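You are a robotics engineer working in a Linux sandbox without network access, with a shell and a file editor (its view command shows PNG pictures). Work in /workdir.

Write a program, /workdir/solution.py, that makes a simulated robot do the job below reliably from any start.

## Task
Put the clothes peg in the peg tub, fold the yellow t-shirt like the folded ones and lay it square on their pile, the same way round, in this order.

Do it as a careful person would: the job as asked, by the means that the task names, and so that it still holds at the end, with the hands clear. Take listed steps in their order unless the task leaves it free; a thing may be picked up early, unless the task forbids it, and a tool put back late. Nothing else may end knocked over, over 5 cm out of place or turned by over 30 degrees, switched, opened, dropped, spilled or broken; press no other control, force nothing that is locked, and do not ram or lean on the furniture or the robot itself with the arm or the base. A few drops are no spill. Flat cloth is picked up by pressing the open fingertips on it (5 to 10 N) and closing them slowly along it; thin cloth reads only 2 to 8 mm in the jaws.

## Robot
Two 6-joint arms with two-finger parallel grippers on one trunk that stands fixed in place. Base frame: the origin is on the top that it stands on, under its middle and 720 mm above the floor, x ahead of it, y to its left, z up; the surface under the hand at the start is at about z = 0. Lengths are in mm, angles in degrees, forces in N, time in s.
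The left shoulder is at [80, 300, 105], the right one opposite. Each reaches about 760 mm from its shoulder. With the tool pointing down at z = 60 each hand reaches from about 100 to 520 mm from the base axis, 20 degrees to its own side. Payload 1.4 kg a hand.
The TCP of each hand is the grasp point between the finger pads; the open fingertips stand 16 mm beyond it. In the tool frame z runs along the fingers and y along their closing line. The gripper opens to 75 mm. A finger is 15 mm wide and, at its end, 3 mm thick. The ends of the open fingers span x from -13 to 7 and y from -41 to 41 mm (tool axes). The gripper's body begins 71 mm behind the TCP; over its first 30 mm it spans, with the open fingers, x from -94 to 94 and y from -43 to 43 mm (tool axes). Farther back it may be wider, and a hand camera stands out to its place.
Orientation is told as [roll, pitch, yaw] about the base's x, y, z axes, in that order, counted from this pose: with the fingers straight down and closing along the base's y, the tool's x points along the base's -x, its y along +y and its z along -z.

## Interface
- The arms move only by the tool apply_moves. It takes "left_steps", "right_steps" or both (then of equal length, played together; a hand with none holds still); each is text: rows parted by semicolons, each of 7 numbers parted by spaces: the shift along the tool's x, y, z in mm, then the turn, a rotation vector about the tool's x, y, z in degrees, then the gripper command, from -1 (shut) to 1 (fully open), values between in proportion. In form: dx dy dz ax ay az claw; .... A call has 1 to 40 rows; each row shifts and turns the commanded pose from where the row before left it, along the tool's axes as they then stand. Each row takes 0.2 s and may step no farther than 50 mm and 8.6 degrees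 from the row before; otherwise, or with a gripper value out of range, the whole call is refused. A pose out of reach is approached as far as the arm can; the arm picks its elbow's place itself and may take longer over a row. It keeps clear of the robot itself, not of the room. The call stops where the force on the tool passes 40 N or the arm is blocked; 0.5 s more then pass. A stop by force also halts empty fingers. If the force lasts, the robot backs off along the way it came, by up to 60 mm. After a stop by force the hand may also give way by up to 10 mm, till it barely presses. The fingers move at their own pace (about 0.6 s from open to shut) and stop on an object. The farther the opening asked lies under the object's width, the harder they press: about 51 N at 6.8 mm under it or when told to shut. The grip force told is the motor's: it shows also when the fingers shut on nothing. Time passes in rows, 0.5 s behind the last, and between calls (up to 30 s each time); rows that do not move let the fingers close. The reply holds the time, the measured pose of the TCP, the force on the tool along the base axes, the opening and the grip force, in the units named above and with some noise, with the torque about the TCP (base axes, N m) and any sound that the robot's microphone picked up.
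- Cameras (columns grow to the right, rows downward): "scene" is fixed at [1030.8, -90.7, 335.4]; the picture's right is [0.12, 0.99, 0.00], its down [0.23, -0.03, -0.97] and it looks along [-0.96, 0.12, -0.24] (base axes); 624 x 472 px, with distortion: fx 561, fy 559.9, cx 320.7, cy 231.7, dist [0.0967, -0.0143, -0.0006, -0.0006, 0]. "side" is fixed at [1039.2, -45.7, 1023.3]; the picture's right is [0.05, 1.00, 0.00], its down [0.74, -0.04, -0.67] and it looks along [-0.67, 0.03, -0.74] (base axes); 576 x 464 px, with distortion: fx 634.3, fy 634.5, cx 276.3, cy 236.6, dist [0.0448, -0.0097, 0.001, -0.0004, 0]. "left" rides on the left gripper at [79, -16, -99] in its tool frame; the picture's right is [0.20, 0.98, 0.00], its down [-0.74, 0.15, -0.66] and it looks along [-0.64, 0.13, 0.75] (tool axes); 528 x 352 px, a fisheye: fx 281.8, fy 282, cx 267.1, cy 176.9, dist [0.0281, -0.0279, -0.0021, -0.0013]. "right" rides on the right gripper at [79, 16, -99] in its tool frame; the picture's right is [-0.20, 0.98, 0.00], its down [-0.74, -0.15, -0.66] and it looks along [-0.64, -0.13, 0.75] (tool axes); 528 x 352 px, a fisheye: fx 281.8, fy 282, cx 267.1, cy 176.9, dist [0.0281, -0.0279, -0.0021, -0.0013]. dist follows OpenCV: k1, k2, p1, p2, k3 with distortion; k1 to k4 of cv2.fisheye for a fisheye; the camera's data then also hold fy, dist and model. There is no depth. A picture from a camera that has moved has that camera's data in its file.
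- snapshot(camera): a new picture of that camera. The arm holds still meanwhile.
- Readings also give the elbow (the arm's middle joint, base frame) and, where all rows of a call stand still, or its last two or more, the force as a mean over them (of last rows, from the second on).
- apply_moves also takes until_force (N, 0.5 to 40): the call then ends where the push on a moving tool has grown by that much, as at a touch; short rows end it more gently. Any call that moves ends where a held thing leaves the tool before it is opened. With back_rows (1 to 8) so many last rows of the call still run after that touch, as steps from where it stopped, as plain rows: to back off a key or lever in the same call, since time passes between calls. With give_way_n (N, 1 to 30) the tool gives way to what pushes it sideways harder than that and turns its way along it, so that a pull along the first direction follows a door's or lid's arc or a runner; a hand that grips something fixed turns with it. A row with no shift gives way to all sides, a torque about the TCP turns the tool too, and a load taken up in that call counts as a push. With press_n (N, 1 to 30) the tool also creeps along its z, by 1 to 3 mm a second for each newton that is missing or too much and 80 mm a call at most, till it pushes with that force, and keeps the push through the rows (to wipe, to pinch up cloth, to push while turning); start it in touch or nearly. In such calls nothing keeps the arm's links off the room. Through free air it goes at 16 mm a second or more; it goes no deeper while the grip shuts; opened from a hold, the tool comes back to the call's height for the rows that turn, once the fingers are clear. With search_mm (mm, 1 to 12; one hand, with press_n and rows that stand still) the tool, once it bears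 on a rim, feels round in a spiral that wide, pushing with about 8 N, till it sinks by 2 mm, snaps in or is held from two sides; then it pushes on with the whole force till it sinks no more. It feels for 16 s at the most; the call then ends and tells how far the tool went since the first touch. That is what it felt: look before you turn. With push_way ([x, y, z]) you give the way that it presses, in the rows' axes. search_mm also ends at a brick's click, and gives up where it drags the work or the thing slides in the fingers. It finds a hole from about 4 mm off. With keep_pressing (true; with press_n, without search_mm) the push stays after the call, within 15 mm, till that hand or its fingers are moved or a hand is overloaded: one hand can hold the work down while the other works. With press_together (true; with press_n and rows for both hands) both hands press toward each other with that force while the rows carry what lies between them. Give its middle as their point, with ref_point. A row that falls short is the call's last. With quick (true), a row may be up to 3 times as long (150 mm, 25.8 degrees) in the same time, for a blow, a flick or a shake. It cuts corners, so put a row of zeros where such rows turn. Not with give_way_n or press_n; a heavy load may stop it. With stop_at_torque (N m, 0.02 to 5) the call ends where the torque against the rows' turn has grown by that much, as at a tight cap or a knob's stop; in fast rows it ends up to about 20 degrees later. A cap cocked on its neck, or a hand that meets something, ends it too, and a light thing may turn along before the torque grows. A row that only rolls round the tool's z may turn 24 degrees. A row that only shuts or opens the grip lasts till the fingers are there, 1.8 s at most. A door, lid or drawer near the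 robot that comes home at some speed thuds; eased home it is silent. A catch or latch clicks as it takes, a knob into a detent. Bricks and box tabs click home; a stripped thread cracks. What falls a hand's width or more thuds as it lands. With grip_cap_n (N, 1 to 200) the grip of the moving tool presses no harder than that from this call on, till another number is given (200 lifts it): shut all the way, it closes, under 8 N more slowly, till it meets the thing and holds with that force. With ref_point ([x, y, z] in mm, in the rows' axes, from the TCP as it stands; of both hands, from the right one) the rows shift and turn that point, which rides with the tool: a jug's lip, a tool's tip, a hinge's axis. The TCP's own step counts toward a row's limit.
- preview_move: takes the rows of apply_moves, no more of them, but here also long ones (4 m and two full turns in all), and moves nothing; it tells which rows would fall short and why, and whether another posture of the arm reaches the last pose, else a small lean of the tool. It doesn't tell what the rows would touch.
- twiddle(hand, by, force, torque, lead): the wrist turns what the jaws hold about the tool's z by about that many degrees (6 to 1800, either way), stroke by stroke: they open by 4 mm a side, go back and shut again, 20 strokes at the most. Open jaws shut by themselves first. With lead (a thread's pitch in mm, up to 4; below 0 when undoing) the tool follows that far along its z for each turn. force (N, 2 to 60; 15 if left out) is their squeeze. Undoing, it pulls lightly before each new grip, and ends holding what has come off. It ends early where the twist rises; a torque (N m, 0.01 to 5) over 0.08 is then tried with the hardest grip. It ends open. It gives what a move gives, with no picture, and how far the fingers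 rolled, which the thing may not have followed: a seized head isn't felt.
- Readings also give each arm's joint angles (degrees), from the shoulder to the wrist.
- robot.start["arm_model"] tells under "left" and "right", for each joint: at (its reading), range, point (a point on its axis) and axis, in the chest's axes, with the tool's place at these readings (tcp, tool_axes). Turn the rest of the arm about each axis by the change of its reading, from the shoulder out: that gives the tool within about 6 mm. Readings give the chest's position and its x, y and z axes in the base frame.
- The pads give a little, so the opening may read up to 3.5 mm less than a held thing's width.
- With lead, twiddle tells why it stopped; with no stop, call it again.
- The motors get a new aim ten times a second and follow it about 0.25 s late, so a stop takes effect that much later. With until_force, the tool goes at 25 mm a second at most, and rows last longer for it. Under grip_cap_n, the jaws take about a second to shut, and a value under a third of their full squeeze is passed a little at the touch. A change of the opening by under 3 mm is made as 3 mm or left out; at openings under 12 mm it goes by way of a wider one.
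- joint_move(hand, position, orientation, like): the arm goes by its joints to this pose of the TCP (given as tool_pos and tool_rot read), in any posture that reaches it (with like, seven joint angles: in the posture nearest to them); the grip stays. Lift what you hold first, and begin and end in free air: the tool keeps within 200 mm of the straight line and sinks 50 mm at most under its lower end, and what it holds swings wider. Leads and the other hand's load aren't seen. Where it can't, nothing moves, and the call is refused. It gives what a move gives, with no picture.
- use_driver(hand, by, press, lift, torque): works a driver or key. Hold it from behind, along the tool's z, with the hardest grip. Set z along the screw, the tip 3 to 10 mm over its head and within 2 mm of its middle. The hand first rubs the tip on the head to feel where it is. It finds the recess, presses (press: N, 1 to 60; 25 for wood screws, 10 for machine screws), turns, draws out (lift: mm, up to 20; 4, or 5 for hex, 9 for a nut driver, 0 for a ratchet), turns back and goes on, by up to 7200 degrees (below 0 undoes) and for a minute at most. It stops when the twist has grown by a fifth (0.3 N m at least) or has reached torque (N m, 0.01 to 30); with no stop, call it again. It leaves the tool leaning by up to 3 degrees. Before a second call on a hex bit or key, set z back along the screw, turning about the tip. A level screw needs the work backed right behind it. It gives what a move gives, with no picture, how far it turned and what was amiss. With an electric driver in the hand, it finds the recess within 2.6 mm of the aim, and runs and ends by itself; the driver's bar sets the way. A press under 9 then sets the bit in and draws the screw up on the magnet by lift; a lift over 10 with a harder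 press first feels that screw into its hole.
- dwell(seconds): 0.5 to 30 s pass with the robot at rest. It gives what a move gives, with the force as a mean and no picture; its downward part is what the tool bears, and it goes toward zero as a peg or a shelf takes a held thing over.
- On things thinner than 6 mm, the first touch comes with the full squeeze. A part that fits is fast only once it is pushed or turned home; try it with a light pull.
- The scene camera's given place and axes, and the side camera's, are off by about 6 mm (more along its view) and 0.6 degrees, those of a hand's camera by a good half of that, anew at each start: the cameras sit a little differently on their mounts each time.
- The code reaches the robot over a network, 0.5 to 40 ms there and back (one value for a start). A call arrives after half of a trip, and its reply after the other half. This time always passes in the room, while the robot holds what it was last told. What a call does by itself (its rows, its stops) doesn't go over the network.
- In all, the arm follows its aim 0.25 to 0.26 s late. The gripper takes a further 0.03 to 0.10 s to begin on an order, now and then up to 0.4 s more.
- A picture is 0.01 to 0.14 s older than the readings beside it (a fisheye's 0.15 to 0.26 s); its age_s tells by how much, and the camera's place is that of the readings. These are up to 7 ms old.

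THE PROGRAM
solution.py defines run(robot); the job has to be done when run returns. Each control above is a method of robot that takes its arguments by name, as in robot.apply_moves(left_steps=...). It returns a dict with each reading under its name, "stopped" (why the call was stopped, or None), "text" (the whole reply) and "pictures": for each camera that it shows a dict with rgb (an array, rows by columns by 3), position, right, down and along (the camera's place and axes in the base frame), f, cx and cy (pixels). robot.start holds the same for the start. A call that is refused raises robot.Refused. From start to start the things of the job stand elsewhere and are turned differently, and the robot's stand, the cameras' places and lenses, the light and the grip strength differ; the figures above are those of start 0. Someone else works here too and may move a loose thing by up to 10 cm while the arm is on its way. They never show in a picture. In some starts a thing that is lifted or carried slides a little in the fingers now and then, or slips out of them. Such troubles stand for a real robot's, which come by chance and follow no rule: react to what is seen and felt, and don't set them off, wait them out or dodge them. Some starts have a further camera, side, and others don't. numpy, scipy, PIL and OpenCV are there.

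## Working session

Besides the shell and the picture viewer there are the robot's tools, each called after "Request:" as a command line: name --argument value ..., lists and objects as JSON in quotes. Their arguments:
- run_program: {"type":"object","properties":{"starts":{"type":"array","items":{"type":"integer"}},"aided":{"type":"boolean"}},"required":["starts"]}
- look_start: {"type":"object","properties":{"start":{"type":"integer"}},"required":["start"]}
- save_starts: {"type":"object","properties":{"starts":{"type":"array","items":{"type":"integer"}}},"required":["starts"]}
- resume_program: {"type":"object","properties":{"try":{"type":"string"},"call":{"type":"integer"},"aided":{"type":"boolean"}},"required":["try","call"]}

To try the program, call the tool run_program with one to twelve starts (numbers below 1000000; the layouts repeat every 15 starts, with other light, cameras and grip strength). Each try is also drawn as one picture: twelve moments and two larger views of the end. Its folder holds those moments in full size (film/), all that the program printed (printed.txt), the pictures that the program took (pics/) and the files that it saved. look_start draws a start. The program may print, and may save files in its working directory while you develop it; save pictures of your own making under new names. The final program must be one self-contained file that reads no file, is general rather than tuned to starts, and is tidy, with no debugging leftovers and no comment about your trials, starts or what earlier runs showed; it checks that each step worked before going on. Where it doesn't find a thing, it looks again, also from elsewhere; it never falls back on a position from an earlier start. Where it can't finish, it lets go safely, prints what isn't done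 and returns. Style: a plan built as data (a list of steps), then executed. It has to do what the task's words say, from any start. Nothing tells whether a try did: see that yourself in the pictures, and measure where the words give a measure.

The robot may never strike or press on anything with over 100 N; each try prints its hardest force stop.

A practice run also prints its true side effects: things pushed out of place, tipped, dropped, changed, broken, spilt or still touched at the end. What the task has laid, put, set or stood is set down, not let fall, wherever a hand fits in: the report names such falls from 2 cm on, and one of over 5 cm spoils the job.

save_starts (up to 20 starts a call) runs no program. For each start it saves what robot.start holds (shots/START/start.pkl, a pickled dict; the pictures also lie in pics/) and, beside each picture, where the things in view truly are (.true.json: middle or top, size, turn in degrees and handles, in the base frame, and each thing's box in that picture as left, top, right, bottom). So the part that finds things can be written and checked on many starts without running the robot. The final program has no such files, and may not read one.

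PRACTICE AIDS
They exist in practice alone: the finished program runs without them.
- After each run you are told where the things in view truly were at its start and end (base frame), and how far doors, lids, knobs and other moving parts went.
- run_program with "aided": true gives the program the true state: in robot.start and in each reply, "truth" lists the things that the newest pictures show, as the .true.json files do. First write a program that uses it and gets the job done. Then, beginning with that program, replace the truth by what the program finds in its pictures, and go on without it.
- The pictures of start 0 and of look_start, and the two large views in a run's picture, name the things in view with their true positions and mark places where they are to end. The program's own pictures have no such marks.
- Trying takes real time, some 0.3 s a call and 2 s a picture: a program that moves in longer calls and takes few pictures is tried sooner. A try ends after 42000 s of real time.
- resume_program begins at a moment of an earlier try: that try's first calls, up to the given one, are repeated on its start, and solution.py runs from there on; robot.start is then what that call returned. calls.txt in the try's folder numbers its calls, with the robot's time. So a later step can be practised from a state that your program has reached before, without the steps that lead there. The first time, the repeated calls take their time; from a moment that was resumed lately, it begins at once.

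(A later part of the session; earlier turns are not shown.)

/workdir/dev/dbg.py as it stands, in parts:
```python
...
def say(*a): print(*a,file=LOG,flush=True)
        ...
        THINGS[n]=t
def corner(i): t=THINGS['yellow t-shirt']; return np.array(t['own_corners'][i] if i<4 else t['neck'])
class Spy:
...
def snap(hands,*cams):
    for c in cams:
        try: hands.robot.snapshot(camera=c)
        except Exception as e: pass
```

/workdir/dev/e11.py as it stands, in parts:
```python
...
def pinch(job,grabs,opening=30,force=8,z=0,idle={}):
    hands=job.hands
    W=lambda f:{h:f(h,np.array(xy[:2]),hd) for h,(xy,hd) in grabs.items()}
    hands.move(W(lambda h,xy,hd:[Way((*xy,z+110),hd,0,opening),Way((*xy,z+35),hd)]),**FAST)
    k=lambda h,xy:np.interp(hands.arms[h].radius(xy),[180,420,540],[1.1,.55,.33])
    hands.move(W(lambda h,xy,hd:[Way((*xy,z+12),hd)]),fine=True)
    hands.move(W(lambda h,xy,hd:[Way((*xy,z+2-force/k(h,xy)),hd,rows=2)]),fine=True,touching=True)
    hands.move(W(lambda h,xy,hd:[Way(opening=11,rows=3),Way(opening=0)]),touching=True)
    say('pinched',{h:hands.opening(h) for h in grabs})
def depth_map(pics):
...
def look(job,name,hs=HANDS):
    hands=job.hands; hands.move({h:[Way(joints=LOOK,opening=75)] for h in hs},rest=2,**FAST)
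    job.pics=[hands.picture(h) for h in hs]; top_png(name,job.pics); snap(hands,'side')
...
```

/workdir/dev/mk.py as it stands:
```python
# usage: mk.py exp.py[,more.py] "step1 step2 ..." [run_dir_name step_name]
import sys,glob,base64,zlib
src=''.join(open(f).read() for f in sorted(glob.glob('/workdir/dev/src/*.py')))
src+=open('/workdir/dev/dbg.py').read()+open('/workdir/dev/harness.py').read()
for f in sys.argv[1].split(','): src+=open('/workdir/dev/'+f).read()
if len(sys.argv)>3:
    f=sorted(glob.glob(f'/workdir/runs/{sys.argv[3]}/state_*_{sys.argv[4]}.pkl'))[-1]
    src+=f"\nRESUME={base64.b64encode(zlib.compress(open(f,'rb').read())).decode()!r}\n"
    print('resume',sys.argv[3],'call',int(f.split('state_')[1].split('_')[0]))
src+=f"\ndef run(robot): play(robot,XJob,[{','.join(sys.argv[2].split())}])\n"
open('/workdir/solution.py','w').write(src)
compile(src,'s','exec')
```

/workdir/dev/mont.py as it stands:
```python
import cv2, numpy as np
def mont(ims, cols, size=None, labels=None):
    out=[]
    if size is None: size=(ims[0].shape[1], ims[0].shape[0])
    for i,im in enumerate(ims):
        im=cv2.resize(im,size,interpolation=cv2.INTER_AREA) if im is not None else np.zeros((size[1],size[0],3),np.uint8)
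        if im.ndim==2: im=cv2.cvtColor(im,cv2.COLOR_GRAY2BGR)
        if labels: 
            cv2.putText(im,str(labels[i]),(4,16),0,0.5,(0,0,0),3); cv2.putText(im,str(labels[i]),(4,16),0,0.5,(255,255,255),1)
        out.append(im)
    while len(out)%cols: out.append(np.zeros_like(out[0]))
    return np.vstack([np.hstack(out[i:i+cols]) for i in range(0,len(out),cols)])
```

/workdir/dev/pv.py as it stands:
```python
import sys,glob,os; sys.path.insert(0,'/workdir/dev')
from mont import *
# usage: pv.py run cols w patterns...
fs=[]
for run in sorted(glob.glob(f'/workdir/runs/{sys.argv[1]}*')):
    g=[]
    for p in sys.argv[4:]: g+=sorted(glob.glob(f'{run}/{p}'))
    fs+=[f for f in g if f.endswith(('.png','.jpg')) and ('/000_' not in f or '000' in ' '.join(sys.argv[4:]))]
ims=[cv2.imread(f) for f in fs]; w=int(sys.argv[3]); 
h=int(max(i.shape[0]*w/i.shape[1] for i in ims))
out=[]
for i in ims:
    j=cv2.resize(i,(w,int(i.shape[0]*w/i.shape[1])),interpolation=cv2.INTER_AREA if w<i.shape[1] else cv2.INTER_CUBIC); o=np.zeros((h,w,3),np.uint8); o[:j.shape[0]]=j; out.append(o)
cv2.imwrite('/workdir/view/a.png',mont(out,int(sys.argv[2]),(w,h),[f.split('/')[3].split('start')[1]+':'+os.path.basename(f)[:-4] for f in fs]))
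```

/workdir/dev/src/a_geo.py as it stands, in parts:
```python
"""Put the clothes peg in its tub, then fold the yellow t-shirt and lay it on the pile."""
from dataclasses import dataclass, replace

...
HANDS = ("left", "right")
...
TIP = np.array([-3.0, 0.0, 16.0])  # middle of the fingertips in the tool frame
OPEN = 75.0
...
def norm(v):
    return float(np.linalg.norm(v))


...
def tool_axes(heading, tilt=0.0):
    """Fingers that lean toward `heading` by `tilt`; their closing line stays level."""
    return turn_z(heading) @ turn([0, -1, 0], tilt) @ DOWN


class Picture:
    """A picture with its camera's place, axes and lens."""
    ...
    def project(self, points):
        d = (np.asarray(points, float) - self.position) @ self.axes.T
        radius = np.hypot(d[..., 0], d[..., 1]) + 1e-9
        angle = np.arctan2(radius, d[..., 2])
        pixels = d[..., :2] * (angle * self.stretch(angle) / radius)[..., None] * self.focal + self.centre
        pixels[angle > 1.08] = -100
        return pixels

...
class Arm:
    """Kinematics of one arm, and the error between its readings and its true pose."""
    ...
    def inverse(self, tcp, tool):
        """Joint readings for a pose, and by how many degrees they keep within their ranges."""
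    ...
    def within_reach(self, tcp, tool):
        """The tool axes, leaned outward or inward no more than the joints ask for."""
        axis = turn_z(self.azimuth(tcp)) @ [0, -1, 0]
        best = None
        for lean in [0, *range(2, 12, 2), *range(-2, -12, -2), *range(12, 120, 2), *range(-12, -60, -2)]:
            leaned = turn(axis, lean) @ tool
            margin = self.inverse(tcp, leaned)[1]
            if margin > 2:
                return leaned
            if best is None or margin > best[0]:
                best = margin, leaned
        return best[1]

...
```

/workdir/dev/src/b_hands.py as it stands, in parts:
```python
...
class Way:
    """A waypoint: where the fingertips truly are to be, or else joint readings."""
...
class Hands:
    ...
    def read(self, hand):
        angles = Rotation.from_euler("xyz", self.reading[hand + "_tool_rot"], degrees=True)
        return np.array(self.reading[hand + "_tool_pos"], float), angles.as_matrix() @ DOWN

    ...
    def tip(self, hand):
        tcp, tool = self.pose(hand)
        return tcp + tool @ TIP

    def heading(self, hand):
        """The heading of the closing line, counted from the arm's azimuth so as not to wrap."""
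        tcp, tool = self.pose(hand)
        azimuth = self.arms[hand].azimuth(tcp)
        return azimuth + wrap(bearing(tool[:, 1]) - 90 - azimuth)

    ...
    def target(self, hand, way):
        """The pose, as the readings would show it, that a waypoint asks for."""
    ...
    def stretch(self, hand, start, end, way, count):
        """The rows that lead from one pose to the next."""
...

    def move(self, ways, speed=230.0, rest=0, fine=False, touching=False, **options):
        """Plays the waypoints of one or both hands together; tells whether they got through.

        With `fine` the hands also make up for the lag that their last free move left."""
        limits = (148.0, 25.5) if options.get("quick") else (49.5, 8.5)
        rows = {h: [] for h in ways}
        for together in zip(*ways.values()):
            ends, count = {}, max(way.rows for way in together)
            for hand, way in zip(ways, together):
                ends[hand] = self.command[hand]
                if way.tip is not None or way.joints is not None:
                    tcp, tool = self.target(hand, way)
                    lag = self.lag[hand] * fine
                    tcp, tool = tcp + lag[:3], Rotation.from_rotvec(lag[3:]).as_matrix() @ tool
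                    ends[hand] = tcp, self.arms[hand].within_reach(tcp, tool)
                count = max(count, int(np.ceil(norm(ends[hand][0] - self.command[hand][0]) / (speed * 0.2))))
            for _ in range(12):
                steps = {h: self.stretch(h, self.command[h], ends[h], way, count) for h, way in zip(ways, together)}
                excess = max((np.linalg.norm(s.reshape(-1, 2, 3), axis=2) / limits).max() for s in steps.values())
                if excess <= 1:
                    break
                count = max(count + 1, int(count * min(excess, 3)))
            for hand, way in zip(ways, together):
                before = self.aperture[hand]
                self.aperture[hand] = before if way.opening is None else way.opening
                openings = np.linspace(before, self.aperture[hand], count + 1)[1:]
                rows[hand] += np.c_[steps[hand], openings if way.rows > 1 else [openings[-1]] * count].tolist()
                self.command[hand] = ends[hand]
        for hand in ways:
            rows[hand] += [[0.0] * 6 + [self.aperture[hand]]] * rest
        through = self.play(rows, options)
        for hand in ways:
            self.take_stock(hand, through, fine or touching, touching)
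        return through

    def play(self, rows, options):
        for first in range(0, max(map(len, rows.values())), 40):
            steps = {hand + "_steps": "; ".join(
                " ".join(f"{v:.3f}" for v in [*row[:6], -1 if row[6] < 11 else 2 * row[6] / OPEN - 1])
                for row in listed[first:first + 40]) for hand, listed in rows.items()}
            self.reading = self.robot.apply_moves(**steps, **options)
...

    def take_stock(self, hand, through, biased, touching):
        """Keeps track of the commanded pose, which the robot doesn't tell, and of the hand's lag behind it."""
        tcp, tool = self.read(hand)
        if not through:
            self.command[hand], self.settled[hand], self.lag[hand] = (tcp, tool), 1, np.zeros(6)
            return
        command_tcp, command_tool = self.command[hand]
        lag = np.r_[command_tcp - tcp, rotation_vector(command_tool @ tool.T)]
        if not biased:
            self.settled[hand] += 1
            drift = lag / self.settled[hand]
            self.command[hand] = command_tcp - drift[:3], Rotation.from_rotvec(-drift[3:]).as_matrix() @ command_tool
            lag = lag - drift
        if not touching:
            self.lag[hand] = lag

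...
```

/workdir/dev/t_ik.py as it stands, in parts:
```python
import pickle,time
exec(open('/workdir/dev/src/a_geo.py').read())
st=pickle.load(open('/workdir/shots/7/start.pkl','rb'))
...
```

View /workdir/view/a.png

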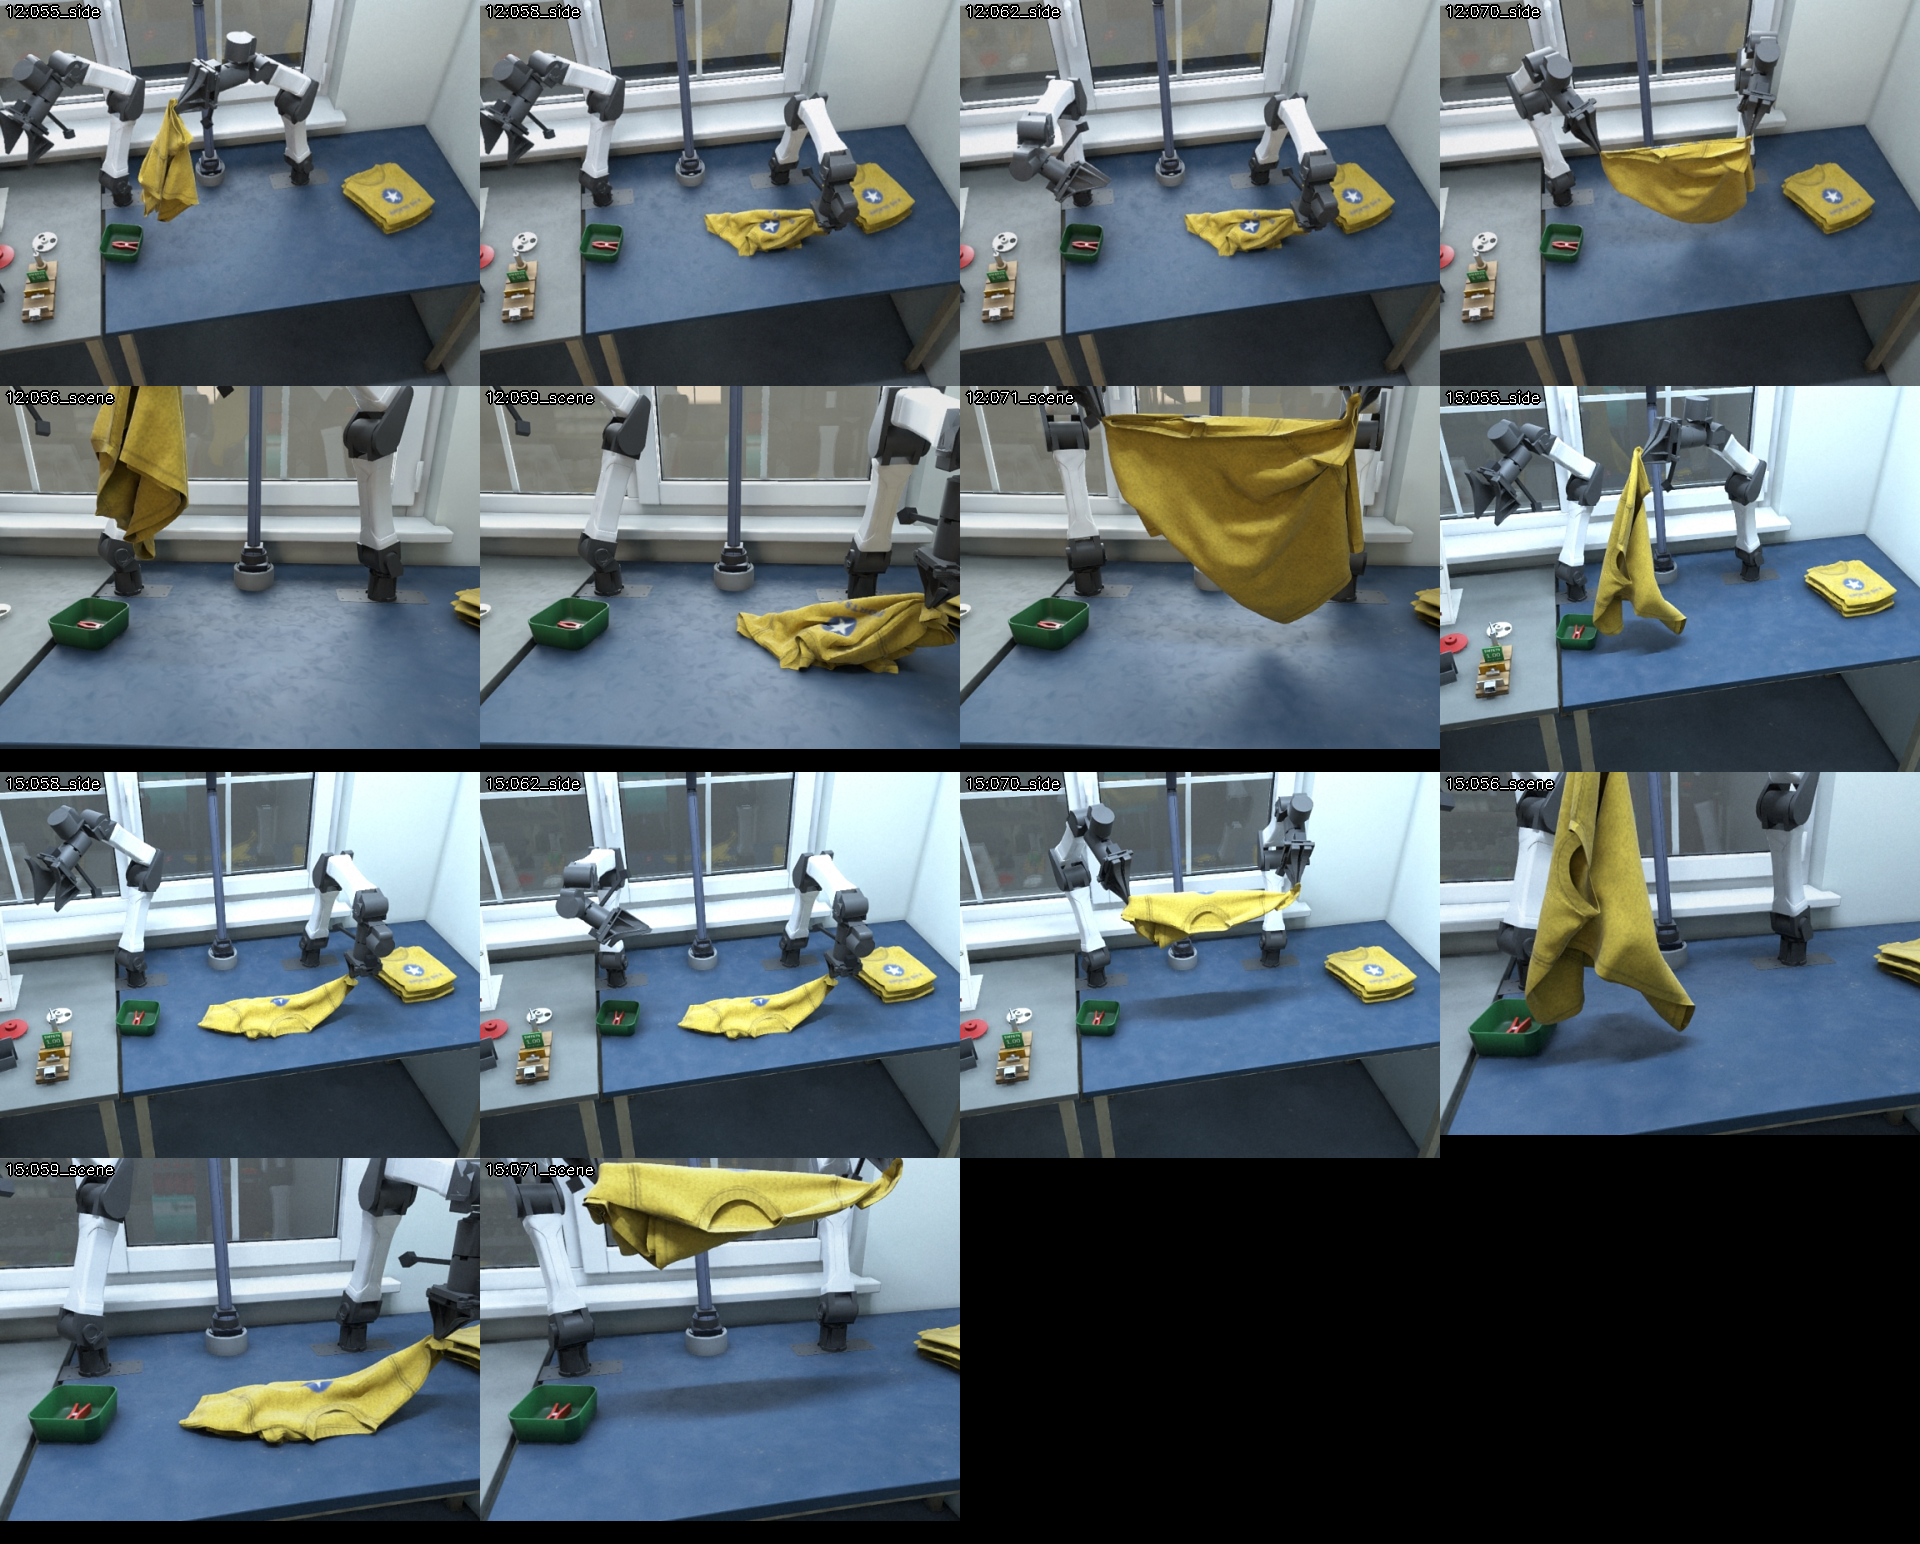

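```bash
cd /workdir; cat >> dev/e11.py <<'E'
def release(job,hs=HANDS,up=90,opening=45):
    hands=job.hands
    hands.move({h:[Way(opening=opening),Way(hands.tip(h)+[0,0,up],hands.heading(h))] for h in hs},speed=400,quick=True)
def lay12(job):
    hands=job.hands; s=178; y=20
    W=lambda x,z,t:{'left':Way((x,y+s,z),-30,t),'right':Way((x,y-s,z),30,t)}
    ws=[W(510,420,60),W(500,340,50),W(330,130,10),W(170,15,0)]
    hands.move({h:[w[h] for w in ws] for h in HANDS},speed=300,quick=True); snap(hands,'side')
    release(job); look(job,'laid')
E
python3 dev/mk.py e11.py "lay12" 015_start12 diagonal; python3 - <<'E'
import re,glob,numpy as np,json
best=np.zeros((5,5)); vals={}
for f in glob.glob('/workdir/runs/*/log.txt')+glob.glob('/workdir/runs/*/printed.txt'):
    for l in open(f):
        m=re.search(r'T (\[\[.*?\]\]) (\[.*?\])',l)
        if m:
            try: P=np.array(json.loads(m[1])+[json.loads(m[2])],float)
            except: continue
            best=np.maximum(best,np.linalg.norm(P[:,None]-P,axis=2))
print(best.round())
E
```

```text
resume 015_start12 call 60
[[  0. 340. 507. 401. 385.]
 [340.   0. 329. 565. 358.]
 [507. 329.   0. 527. 273.]
 [401. 565. 527.   0. 289.]
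 [385. 358. 273. 289.   0.]]
```

Request:
resume_program --try "015_start12" --call 60 --aided true

```text
start 12: the program ran to its end; ended at 84 s after 7 calls; force stops 0; side effects: none; picture: runs/016_start12/film.png
truly, at the start (base frame, mm): clothes peg middle [420.0, -144.0, 9.0], turned -140.0 degrees; tub top [239.0, -137.0, 4.0], turned 77.0 degrees; yellow t-shirt middle [257.0, 174.0, 26.0], its own corners (two of the hem, then the upper outer ends) [[303.0, 212.0, 6.0], [292.0, 160.0, 2.0], [238.0, 203.0, 1.0], [302.0, 35.0, 7.0]], the middle of its top edge [230.0, 126.0, 2.0], 20% lying open; peg tub middle [239.0, -137.0, 25.0], turned 77.0 degrees; price sign middle [363.0, -535.0, 48.0], turned 90.0 degrees; coin plate middle [415.0, -535.0, 38.0], turned 90.0 degrees; parts block middle [383.0, -535.0, 24.0], turned 90.0 degrees; centre rod middle [310.0, -535.0, 70.0], turned 90.0 degrees; chute plate middle [475.0, -535.0, 35.0], turned 90.0 degrees; dosing wheel middle [213.0, -535.0, 21.0], turned 90.0 degrees; folded yellow t-shirt middle [204.0, 546.0, 31.0], turned 112.0 degrees; folded yellow t-shirt middle [208.0, 552.0, 52.0], turned 111.0 degrees; folded yellow t-shirt middle [207.0, 551.0, 10.0], turned 109.0 degrees; coin box middle [392.0, -661.0, 51.0], turned 105.0 degrees; domed lid middle [248.0, -665.0, 24.0], turned 90.0 degrees
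truly, at the end (base frame, mm): clothes peg middle [264.0, -296.0, 13.0], turned -105.0 degrees; tub top [263.0, -304.0, 4.0], turned 75.0 degrees; yellow t-shirt middle [286.0, 25.0, 10.0], its own corners (two of the hem, then the upper outer ends) [[398.0, 182.0, 12.0], [494.0, 94.0, 3.0], [281.0, -127.0, 1.0], [211.0, 180.0, 24.0]], the middle of its top edge [197.0, -90.0, 7.0], 60% lying open; peg tub middle [263.0, -304.0, 25.0], turned 75.0 degrees
truly, parts that move: window handle turns from 0 (shut) to 90 (open) degrees: 0 at the start, 0 to 0 on the way, 0 at the end
```

```bash
cd /workdir; cat runs/016_start12/log.txt | cut -c1-250; ls runs/016_start12 runs/016_start12/pics; python3 dev/pv.py 016 2 800 'pics/*side.png' 'pics/*left.png' 'pics/*right.png' 'top*.png'
```

```text
== lay12
[61 469s 80+3.6] lay12  |l [179,191,17]e[9,-7,2] h-29 t3 lv-1.7 F[4,-5,1] op2.4/57 |r [178,-149,20]e[8,9,5] h30 t3 lv2.5 F[3,3,1] op2.4/13 T [[398,181,11],[494,94,3],[281,-127,1],[209,161,21]] [193,-82,7]
[63 490s 81+1.7] release  left hand out of reach, approached as far as the arm can: row 1 (row 1: the arm can't take that pose from this posture; short by 0.0 mm and 3.0 degree |l [178,189,17]e[-1,-2,-90] h-29 t3 lv-2.3 F[-2,4,-3] op45.0/0 |r [176,-1
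[64 505s 84+2.2] look  |l [332,203,324] h98 t59 lv-32.5 F[1,0,0] op75.0/0 |r [333,-172,343] h-93 t63 lv39.9 F[0,1,-1] op74.7/0 T [[398,182,12],[494,94,3],[281,-127,1],[211,180,24]] [197,-90,7]
runs/016_start12:
calls.txt
film
film.png
log.txt
pics
printed.txt
rec.pkl
solution.py
state_067_lay12.pkl
top_066_laid.png

runs/016_start12/pics:
072_scene.json
072_scene.png
074_side.json
074_side.png
078_left.json
078_left.png
079_right.json
079_right.png
080_side.json
080_side.png
```

View /workdir/view/a.png

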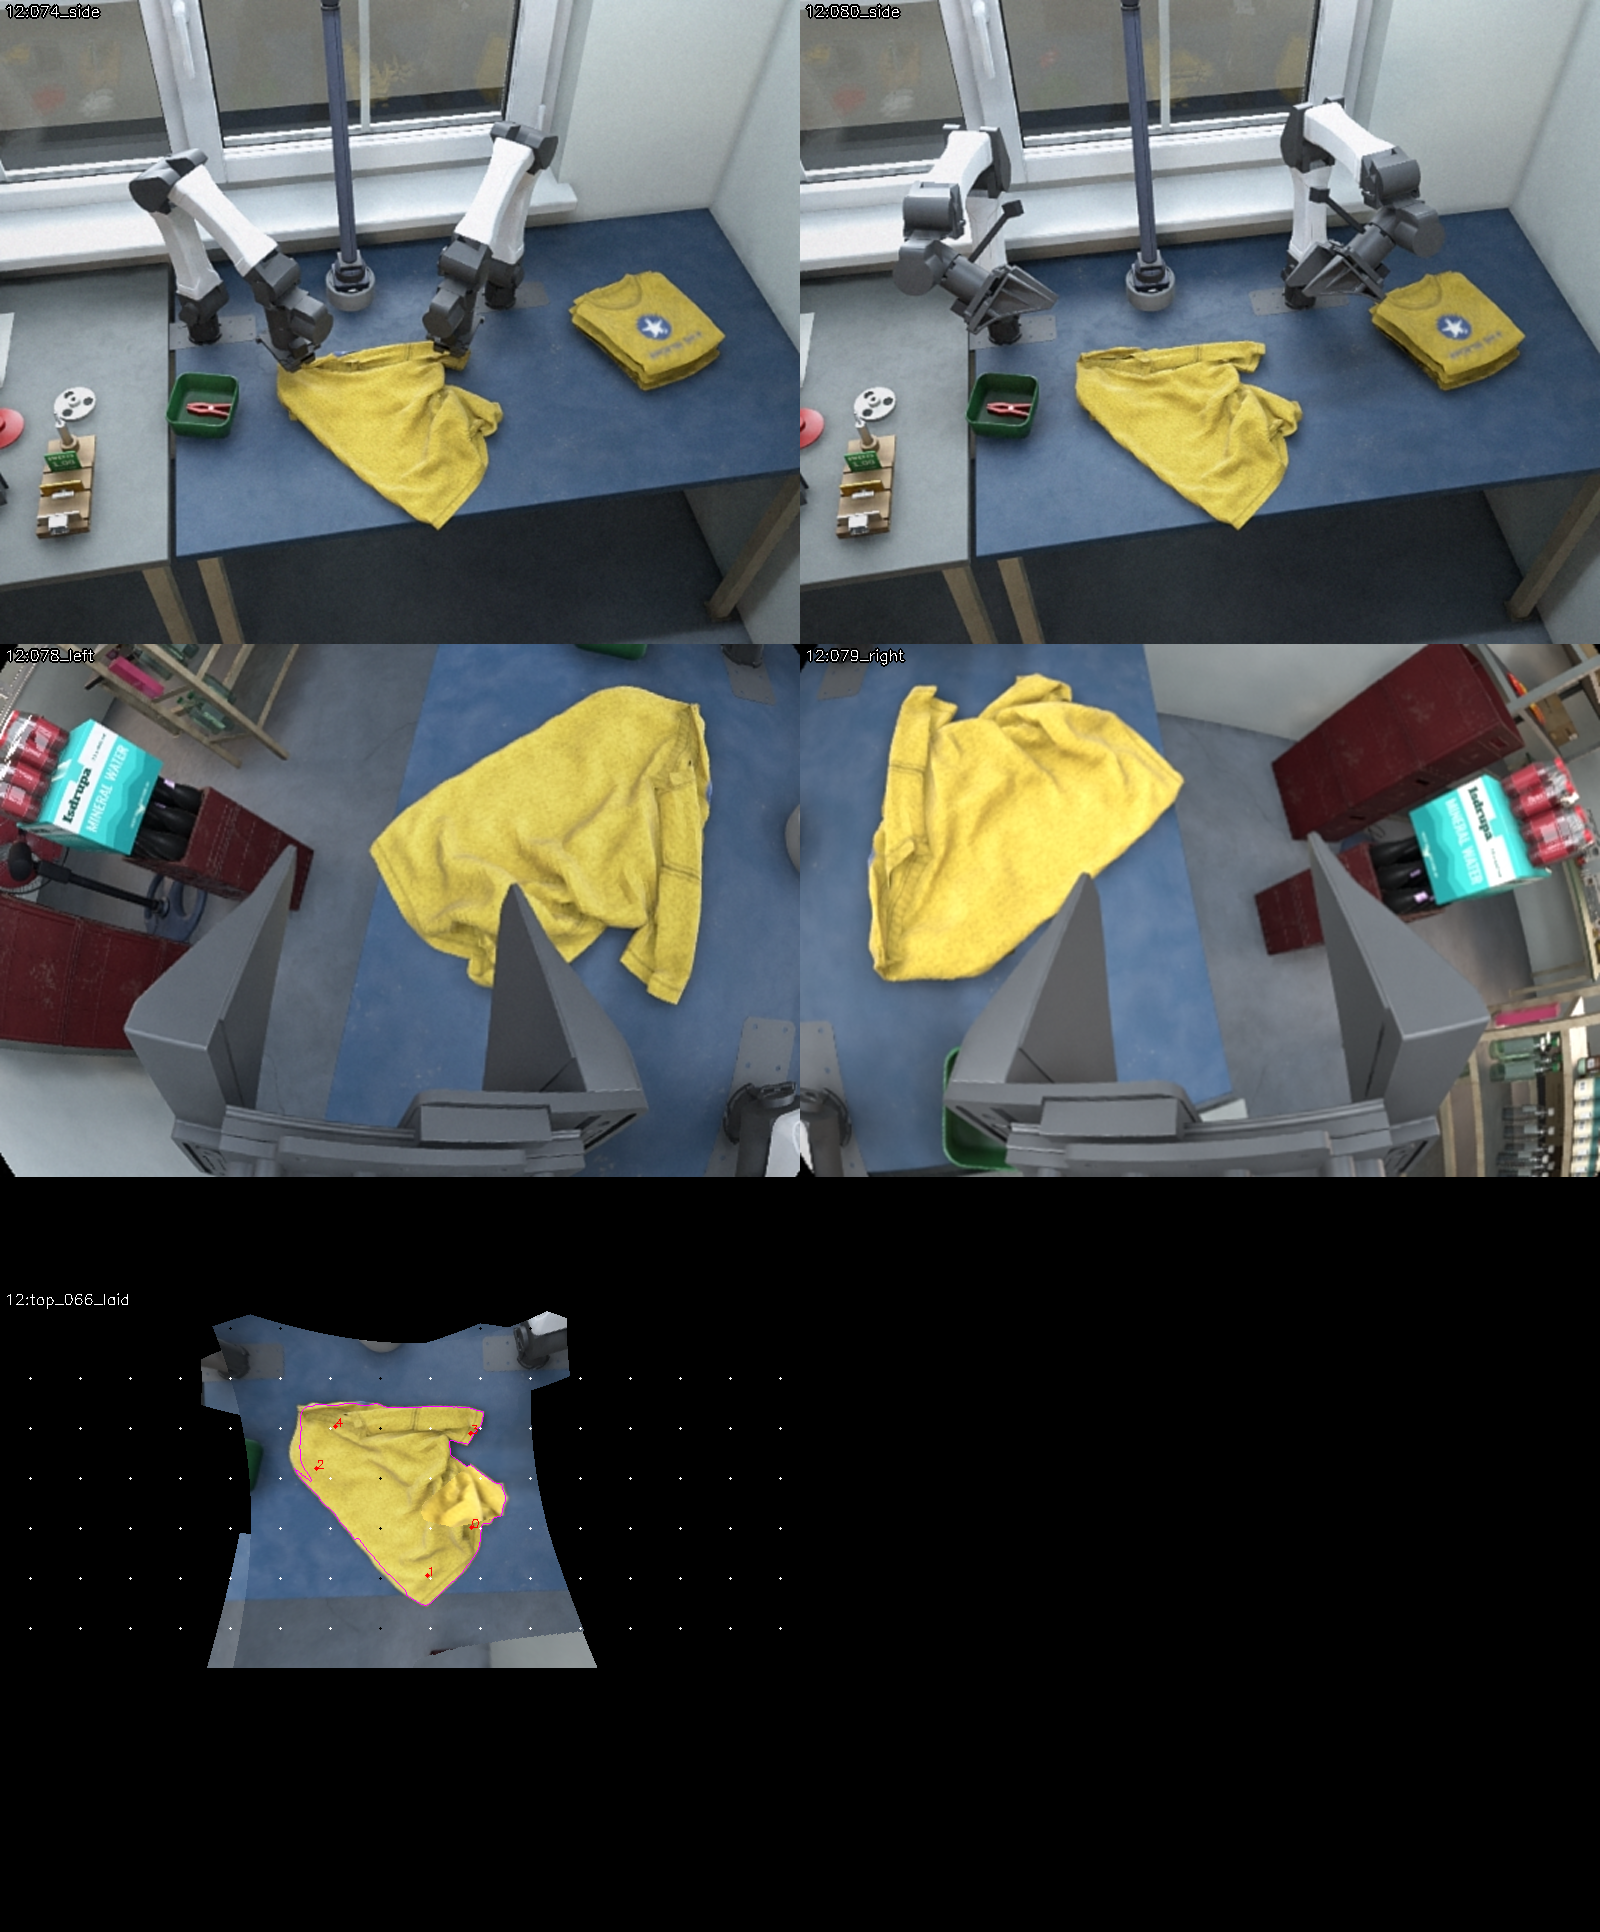

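```bash
cd /workdir; cat > dev/off.py <<'E'
import glob,pickle,sys,os
exec(''.join(open(f).read() for f in sorted(glob.glob('/workdir/dev/src/*.py'))))
def load(run):
    d=pickle.load(open(f'/workdir/runs/{run}/rec.pkl','rb')); pics=[]
    for s in d['pics']:
        p=Picture.__new__(Picture); p.__dict__=s; pics.append(p)
    return pics
def ortho(pics,x0=40,x1=640,y0=-340,y1=340,z=3,res=1.0,marks=True,each=False):
    X,Y=np.meshgrid(np.arange(x0,x1,res),np.arange(y0,y1,res),indexing='ij'); P=np.dstack([X,Y,np.full(X.shape,z)])
    out=np.zeros((*X.shape,3),np.uint8); best=np.full(X.shape,1e9)
    for p in pics:
        px=np.float32(p.project(P)); s=cv2.remap(np.float32(p.free),px,None,cv2.INTER_LINEAR)>.99
        d=np.linalg.norm(P-p.position,axis=-1); d=d*d/(p.position[2]-z); s&=d<best; best[s]=d[s]
        out[s]=cv2.remap(p.rgb,px,None,cv2.INTER_CUBIC)[s]
    im=out[...,::-1].copy(); c=lambda q:(int((q[1]-y0)/res),int((q[0]-x0)/res))
    for x in range(0,701,100):
        for y in range(-700,801,100): cv2.circle(im,c((x,y)),2,(255,255,255) if x!=300 and y else (0,0,0),-1)
    t=getattr(pics[-1],'truth',{}).get('yellow t-shirt')
    if t and marks:
        for i,q in enumerate(t['own_corners']+[t['neck']]): cv2.circle(im,c(q),3,(0,0,255),-1); cv2.putText(im,str(i),c(q),0,.5,(0,0,255))
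    return im
E
python3 - <<'E'
exec(open('/workdir/dev/off.py').read())
p=load('016_start12')
cv2.imwrite('/workdir/view/a.png',np.hstack([ortho([q],120,600,-220,300,res=.7) for q in p]))
E
```

```text
(no output)
```

View /workdir/view/a.png

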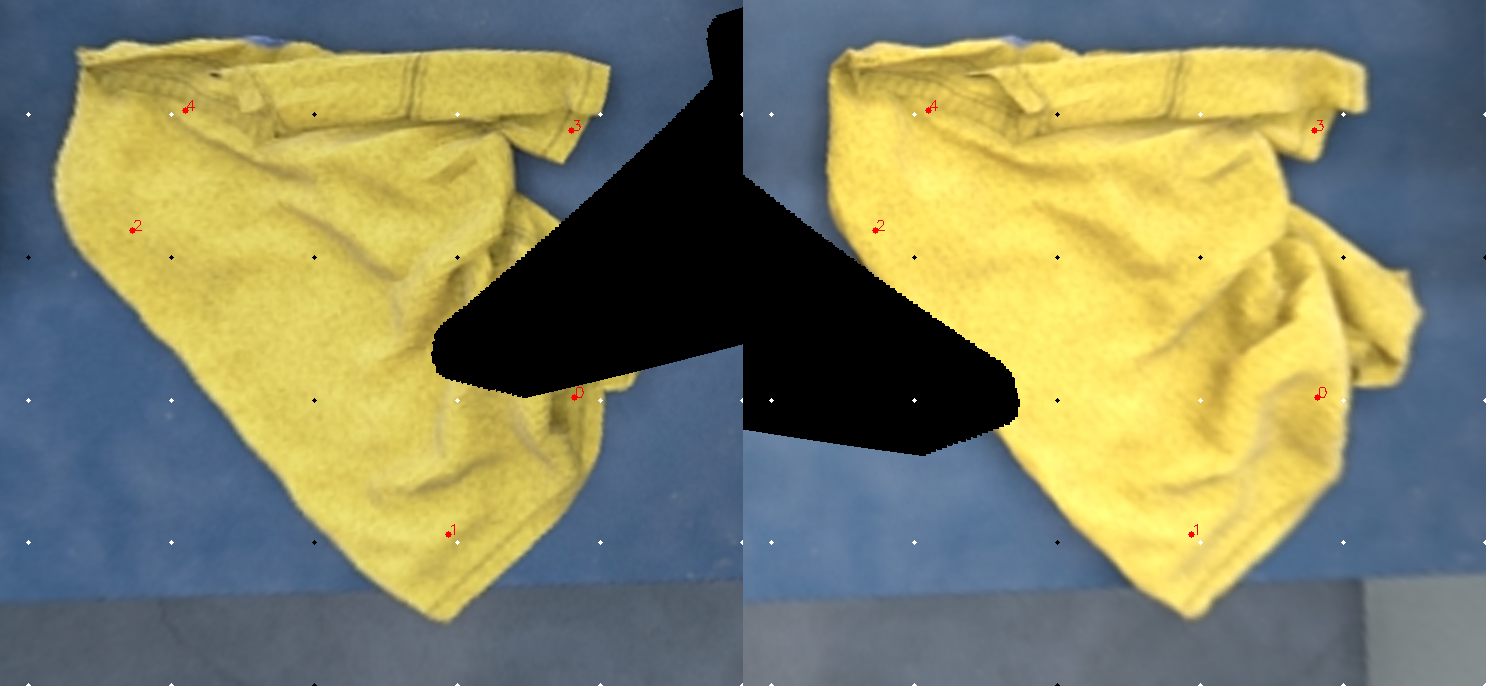

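```bash
cd /workdir; python3 - <<'E'
s=open('dev/src/b_hands.py').read()
a=s.index('    def move(self'); b=s.index('    def take_stock')
new='''    def move(self, ways, speed=230.0, rest=0, fine=False, touching=False, **options):
        """Plays the waypoints of one or both hands together; tells whether they got through.

        With `fine` the hands also make up for the lag that their last free move left."""
        for _ in range(4):
            rows, marks = self.rows(ways, speed, fine, options.get("quick"))
            for hand in ways:
                rows[hand] += [[0.0] * 6 + [self.aperture[hand]]] * rest
            ended = self.play(rows, options)
            for hand in ways:
                self.take_stock(hand, ended is None, fine or touching, touching)
            if ended is None:
                return True
            done = int(np.searchsorted(marks, ended, "right"))
            if self.reading["stopped"] or done == len(marks):
                return not self.reading["stopped"]
            ways = {hand: listed[done:] for hand, listed in ways.items()}
        return False

    def rows(self, ways, speed, fine, quick):
        """Each hand's rows for the waypoints, and the number of the row that ends each waypoint."""
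        limits = (148.0, 25.5) if quick else (49.5, 8.5)
        rows, counts = {h: [] for h in ways}, []
        for together in zip(*ways.values()):
            ends, count = {}, max(way.rows for way in together)
            for hand, way in zip(ways, together):
                ends[hand] = self.command[hand]
                if way.tip is not None or way.joints is not None:
                    tcp, tool = self.target(hand, way)
                    lag = self.lag[hand] * fine
                    tcp, tool = tcp + lag[:3], Rotation.from_rotvec(lag[3:]).as_matrix() @ tool
                    ends[hand] = tcp, self.arms[hand].within_reach(tcp, tool)
                count = max(count, int(np.ceil(norm(ends[hand][0] - self.command[hand][0]) / (speed * 0.2))))
            for _ in range(12):
                steps = {h: self.stretch(h, self.command[h], ends[h], way, count) for h, way in zip(ways, together)}
                excess = max((np.linalg.norm(s.reshape(-1, 2, 3), axis=2) / limits).max() for s in steps.values())
                if excess <= 1:
                    break
                count = max(count + 1, int(count * min(excess, 3)))
            counts.append(count)
            for hand, way in zip(ways, together):
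                before = self.aperture[hand]
                self.aperture[hand] = before if way.opening is None else way.opening
                openings = np.linspace(before, self.aperture[hand], count + 1)[1:]
                rows[hand] += np.c_[steps[hand], openings if way.rows > 1 else [openings[-1]] * count].tolist()
                self.command[hand] = ends[hand]
        return rows, np.cumsum(counts)

    def play(self, rows, options):
        """Sends the rows; gives the number of the row that ended them early, if one did."""
        for first in range(0, max(map(len, rows.values())), 40):
            steps = {hand + "_steps": "; ".join(
                " ".join(f"{v:.3f}" for v in [*row[:6], -1 if row[6] < 11 else 2 * row[6] / OPEN - 1])
                for row in listed[first:first + 40]) for hand, listed in rows.items()}
            self.reading = self.robot.apply_moves(**steps, **options)
            short = re.search(r"out of reach.*?rows? (\\d+)", self.reading["text"])
            if short or self.reading["stopped"]:
                return first + (int(short[1]) if short else 0)
        return None

'''
open('dev/src/b_hands.py','w').write(s[:a]+new+s[b:])
s=open('dev/src/a_geo.py').read()
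s=s.replace('from dataclasses','import re\nfrom dataclasses').replace('if margin > 2:','if margin > 4:')
open('dev/src/a_geo.py','w').write(s)
s=open('dev/e11.py').read()
a=s.index("    hands.move(W(lambda h,xy,hd:[Way((*xy,z+2-force"); b=s.index("    say('pinched'")
s=s[:a]+'''    hands.move(W(lambda h,xy,hd:[Way((*xy,z+3-force/k(h,xy)),hd,rows=2),Way((*xy,z+2.5-force/k(h,xy)),hd),Way((*xy,z+1-force/k(h,xy)),hd,opening=12,rows=3),Way(opening=0)]),fine=True,touching=True)
'''+s[b:]
s+='''
def both(job,keys,speed=300,**k):
    job.hands.move({h:[w[i] for w in keys] for i,h in enumerate(HANDS)},speed=speed,quick=True,**k)
def pair(x,z,t,s,y=20,hd=None): return (Way((x,y+s,z),hd if hd is None else -hd,t),Way((x,y-s,z),hd,t))
def diag12(job):
    hands=job.hands
    pinch(job,{'left':((182,172),-85),'right':((522,90),25)})
    both(job,[(Way((200,200,100),-70,0),Way((500,50,100),25,0)),(Way((280,290,300),None,30),Way((420,-170,300),None,30)),pair(300,450,70,280)]); snap(hands,'side','scene')
def lay_away(job):
    both(job,[pair(220,450,70,280),pair(260,330,40,280),pair(400,130,10,280),pair(510,15,0,280)]); snap(job.hands,'side')
    release(job); look(job,'laid')
'''
open('dev/e11.py','w').write(s)
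E
python3 dev/mk.py e11.py "diag12 lay_away" 016_start12 lay12; tail -3 runs/016_start12/calls.txt
python3 - <<'E'
exec(open('/workdir/dev/off.py').read())
st=pickle.load(open('/workdir/shots/0/start.pkl','rb'))
A=Arm(st['arm_model']['left'],np.array(st['chest position']))
print(A.range,A.links,A.hand,A.shoulder)
for z in (100,200,300,400,450,500,550,600,650,700,750):
    out=[]
    for t in (0,20,40,60,80,90,100,110,120,135):
        tool=tool_axes(0,t); rs=[r for r in range(60,760,10) if A.inverse(np.array([60+r,300,z])-tool@TIP,tool)[1]>4]
        out.append(f"{t}:{rs[0]}-{rs[-1]}" if rs else '')
    print(z,*out)
E
```

```text
resume 016_start12 call 67
65 83.6 s snapshot
66 83.6 s snapshot
67 83.9 s snapshot
[[-148.  173.]
 [ -88.  118.]
 [   2.  175.]
 [ -88.   88.]
 [   2.  178.]
 [-118.  118.]] (264.03236544029977, 252.2243842295982, 74.01406099380966) [4.39886846e+01 5.35473548e-02 1.66304541e+02] [ 20.00099998 105.2       ]
100 0:80-370 20:70-510 40:90-610 60:180-700 80:330-750 90:380-750 100:570-750 110:670-750 120:720-750 
200  20:170-410 40:100-550 60:140-660 80:210-740 90:250-750 100:330-750 110:550-750 120:670-750 135:720-730
300   40:200-440 60:140-580 80:180-690 90:190-730 100:210-750 110:240-750 120:250-750 135:680-730
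400    60:180-440 80:180-600 90:190-660 100:190-700 110:190-720 120:190-730 135:200-720
450     80:180-540 90:190-610 100:190-660 110:190-690 120:180-700 135:160-700
500     80:180-440 90:190-540 100:190-600 110:190-650 120:180-670 135:160-680
550      90:190-430 100:190-530 110:190-590 120:180-630 135:160-640
600       100:190-420 110:190-520 120:180-570 135:160-610
650        110:190-400 120:180-500 135:160-550
700         120:180-360 135:160-480
750          135:160-360
```

Request:
resume_program --try "016_start12" --call 67 --aided true

```text
start 12: the program ran to its end; ended at 102 s after 13 calls; force stops 0; side effects: pressed on window sash2 with the arm or base; picture: runs/017_start12/film.png
truly, at the start (base frame, mm): clothes peg middle [420.0, -144.0, 9.0], turned -140.0 degrees; tub top [239.0, -137.0, 4.0], turned 77.0 degrees; yellow t-shirt middle [257.0, 174.0, 26.0], its own corners (two of the hem, then the upper outer ends) [[303.0, 212.0, 6.0], [292.0, 160.0, 2.0], [238.0, 203.0, 1.0], [302.0, 35.0, 7.0]], the middle of its top edge [230.0, 126.0, 2.0], 20% lying open; peg tub middle [239.0, -137.0, 25.0], turned 77.0 degrees; price sign middle [363.0, -535.0, 48.0], turned 90.0 degrees; coin plate middle [415.0, -535.0, 38.0], turned 90.0 degrees; parts block middle [383.0, -535.0, 24.0], turned 90.0 degrees; centre rod middle [310.0, -535.0, 70.0], turned 90.0 degrees; chute plate middle [475.0, -535.0, 35.0], turned 90.0 degrees; dosing wheel middle [213.0, -535.0, 21.0], turned 90.0 degrees; folded yellow t-shirt middle [204.0, 546.0, 31.0], turned 112.0 degrees; folded yellow t-shirt middle [208.0, 552.0, 52.0], turned 111.0 degrees; folded yellow t-shirt middle [207.0, 551.0, 10.0], turned 109.0 degrees; coin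 box middle [392.0, -661.0, 51.0], turned 105.0 degrees; domed lid middle [248.0, -665.0, 24.0], turned 90.0 degrees
truly, at the end (base frame, mm): clothes peg middle [264.0, -296.0, 13.0], turned -105.0 degrees; tub top [263.0, -304.0, 4.0], turned 75.0 degrees; yellow t-shirt middle [241.0, 190.0, 22.0], its own corners (two of the hem, then the upper outer ends) [[334.0, 138.0, 5.0], [245.0, 7.0, 2.0], [232.0, 202.0, 1.0], [260.0, 126.0, 30.0]], the middle of its top edge [167.0, 331.0, 21.0], 26% lying open; peg tub middle [263.0, -304.0, 25.0], turned 75.0 degrees; centre rod middle [310.0, -535.0, 70.0], turned 90.0 degrees; price sign middle [363.0, -535.0, 48.0], turned 90.0 degrees
truly, parts that move: window handle turns from 0 (shut) to 90 (open) degrees: 0 at the start, 0 to 0 on the way, 0 at the end
```

```bash
cd /workdir; cat runs/017_start12/log.txt | cut -c1-330; python3 dev/pv.py 017 3 560 'pics/*side.png' 'pics/*scene.png'
```

```text
== diag12
[68 67s 86+2.6] pinch  |l [179,182,37]e[-3,10,2] h-85 t0 lv0.1 F[-1,1,0] op30.0/0 |r [521,87,32]e[-1,-3,-3] h27 t31 lv7.7 F[-11,-9,-3] op29.7/0 T [[398,182,12],[494,94,3],[281,-127,1],[211,180,24]] [197,-90,7]
[69 71s 87+0.7] pinch  |l [184,172,11]e[2,0,-1] h-85 t0 lv0.2 F[2,2,3] op30.0/0 |r [524,90,13]e[2,0,1] h27 t32 lv7.9 F[13,9,1] op29.7/0 T [[398,182,12],[494,94,3],[281,-127,1],[212,175,7]] [197,-90,7]
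[70 116s 90+2.8] pinch  |l [183,171,2]e[1,-1,8] h-85 t1 lv0.2 F[-1,-1,15] op3.9/57 |r [534,99,7]e[12,9,30] h28 t34 lv8.4 F[1,1,6] op2.1/57 T [[401,191,16],[500,98,3],[289,-127,1],[193,173,2]] [201,-87,7]
pinched {'left': 3.9, 'right': 2.1}
[71 160s 93+3.4] both  |l [296,282,441]e[-4,-18,-9] h-5 t69 lv-2.2 F[0,0,6] op3.3/57 |r [298,-238,449]e[-2,22,-1] h14 t70 lv2.4 F[-1,7,-8] op2.1/57 T [[333,-98,295],[302,-214,380],[252,-61,126],[302,270,431]] [236,142,276]
== lay_away
[74 214s 98+4.2] both stopped in row 4 (left hand): the arm was blocked (forearm on something outside); the commanded pose is now the measured one the left forearm leant on something, up to 154 N hardest press of base, trunk or arm so far: 153 N stops so far: 1 stopped in row 4 (left hand): the arm was blocked (forearm on someth
[76 236s 100+1.9] release  hardest press of base, trunk or arm so far: 153 N stops so far: 1 |l [251,259,523]e[6,9,-6] h-13 t81 lv1.3 F[0,-3,-8] op45.3/0 |r [254,-234,545]e[6,1,3] h18 t84 lv0.6 F[1,-3,-6] op45.3/0 T [[334,138,5],[245,7,2],[232,202,1],[260,126,30]] [167,331,21]
[77 241s 102+2.2] look  hardest press of base, trunk or arm so far: 153 N stops so far: 1 |l [343,203,325] h100 t59 lv-31.8 F[1,1,1] op75.0/0 |r [342,-189,340] h-93 t63 lv40.9 F[0,1,1] op75.0/0 T [[334,138,5],[245,7,2],[232,202,1],[260,126,30]] [167,331,21]
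```

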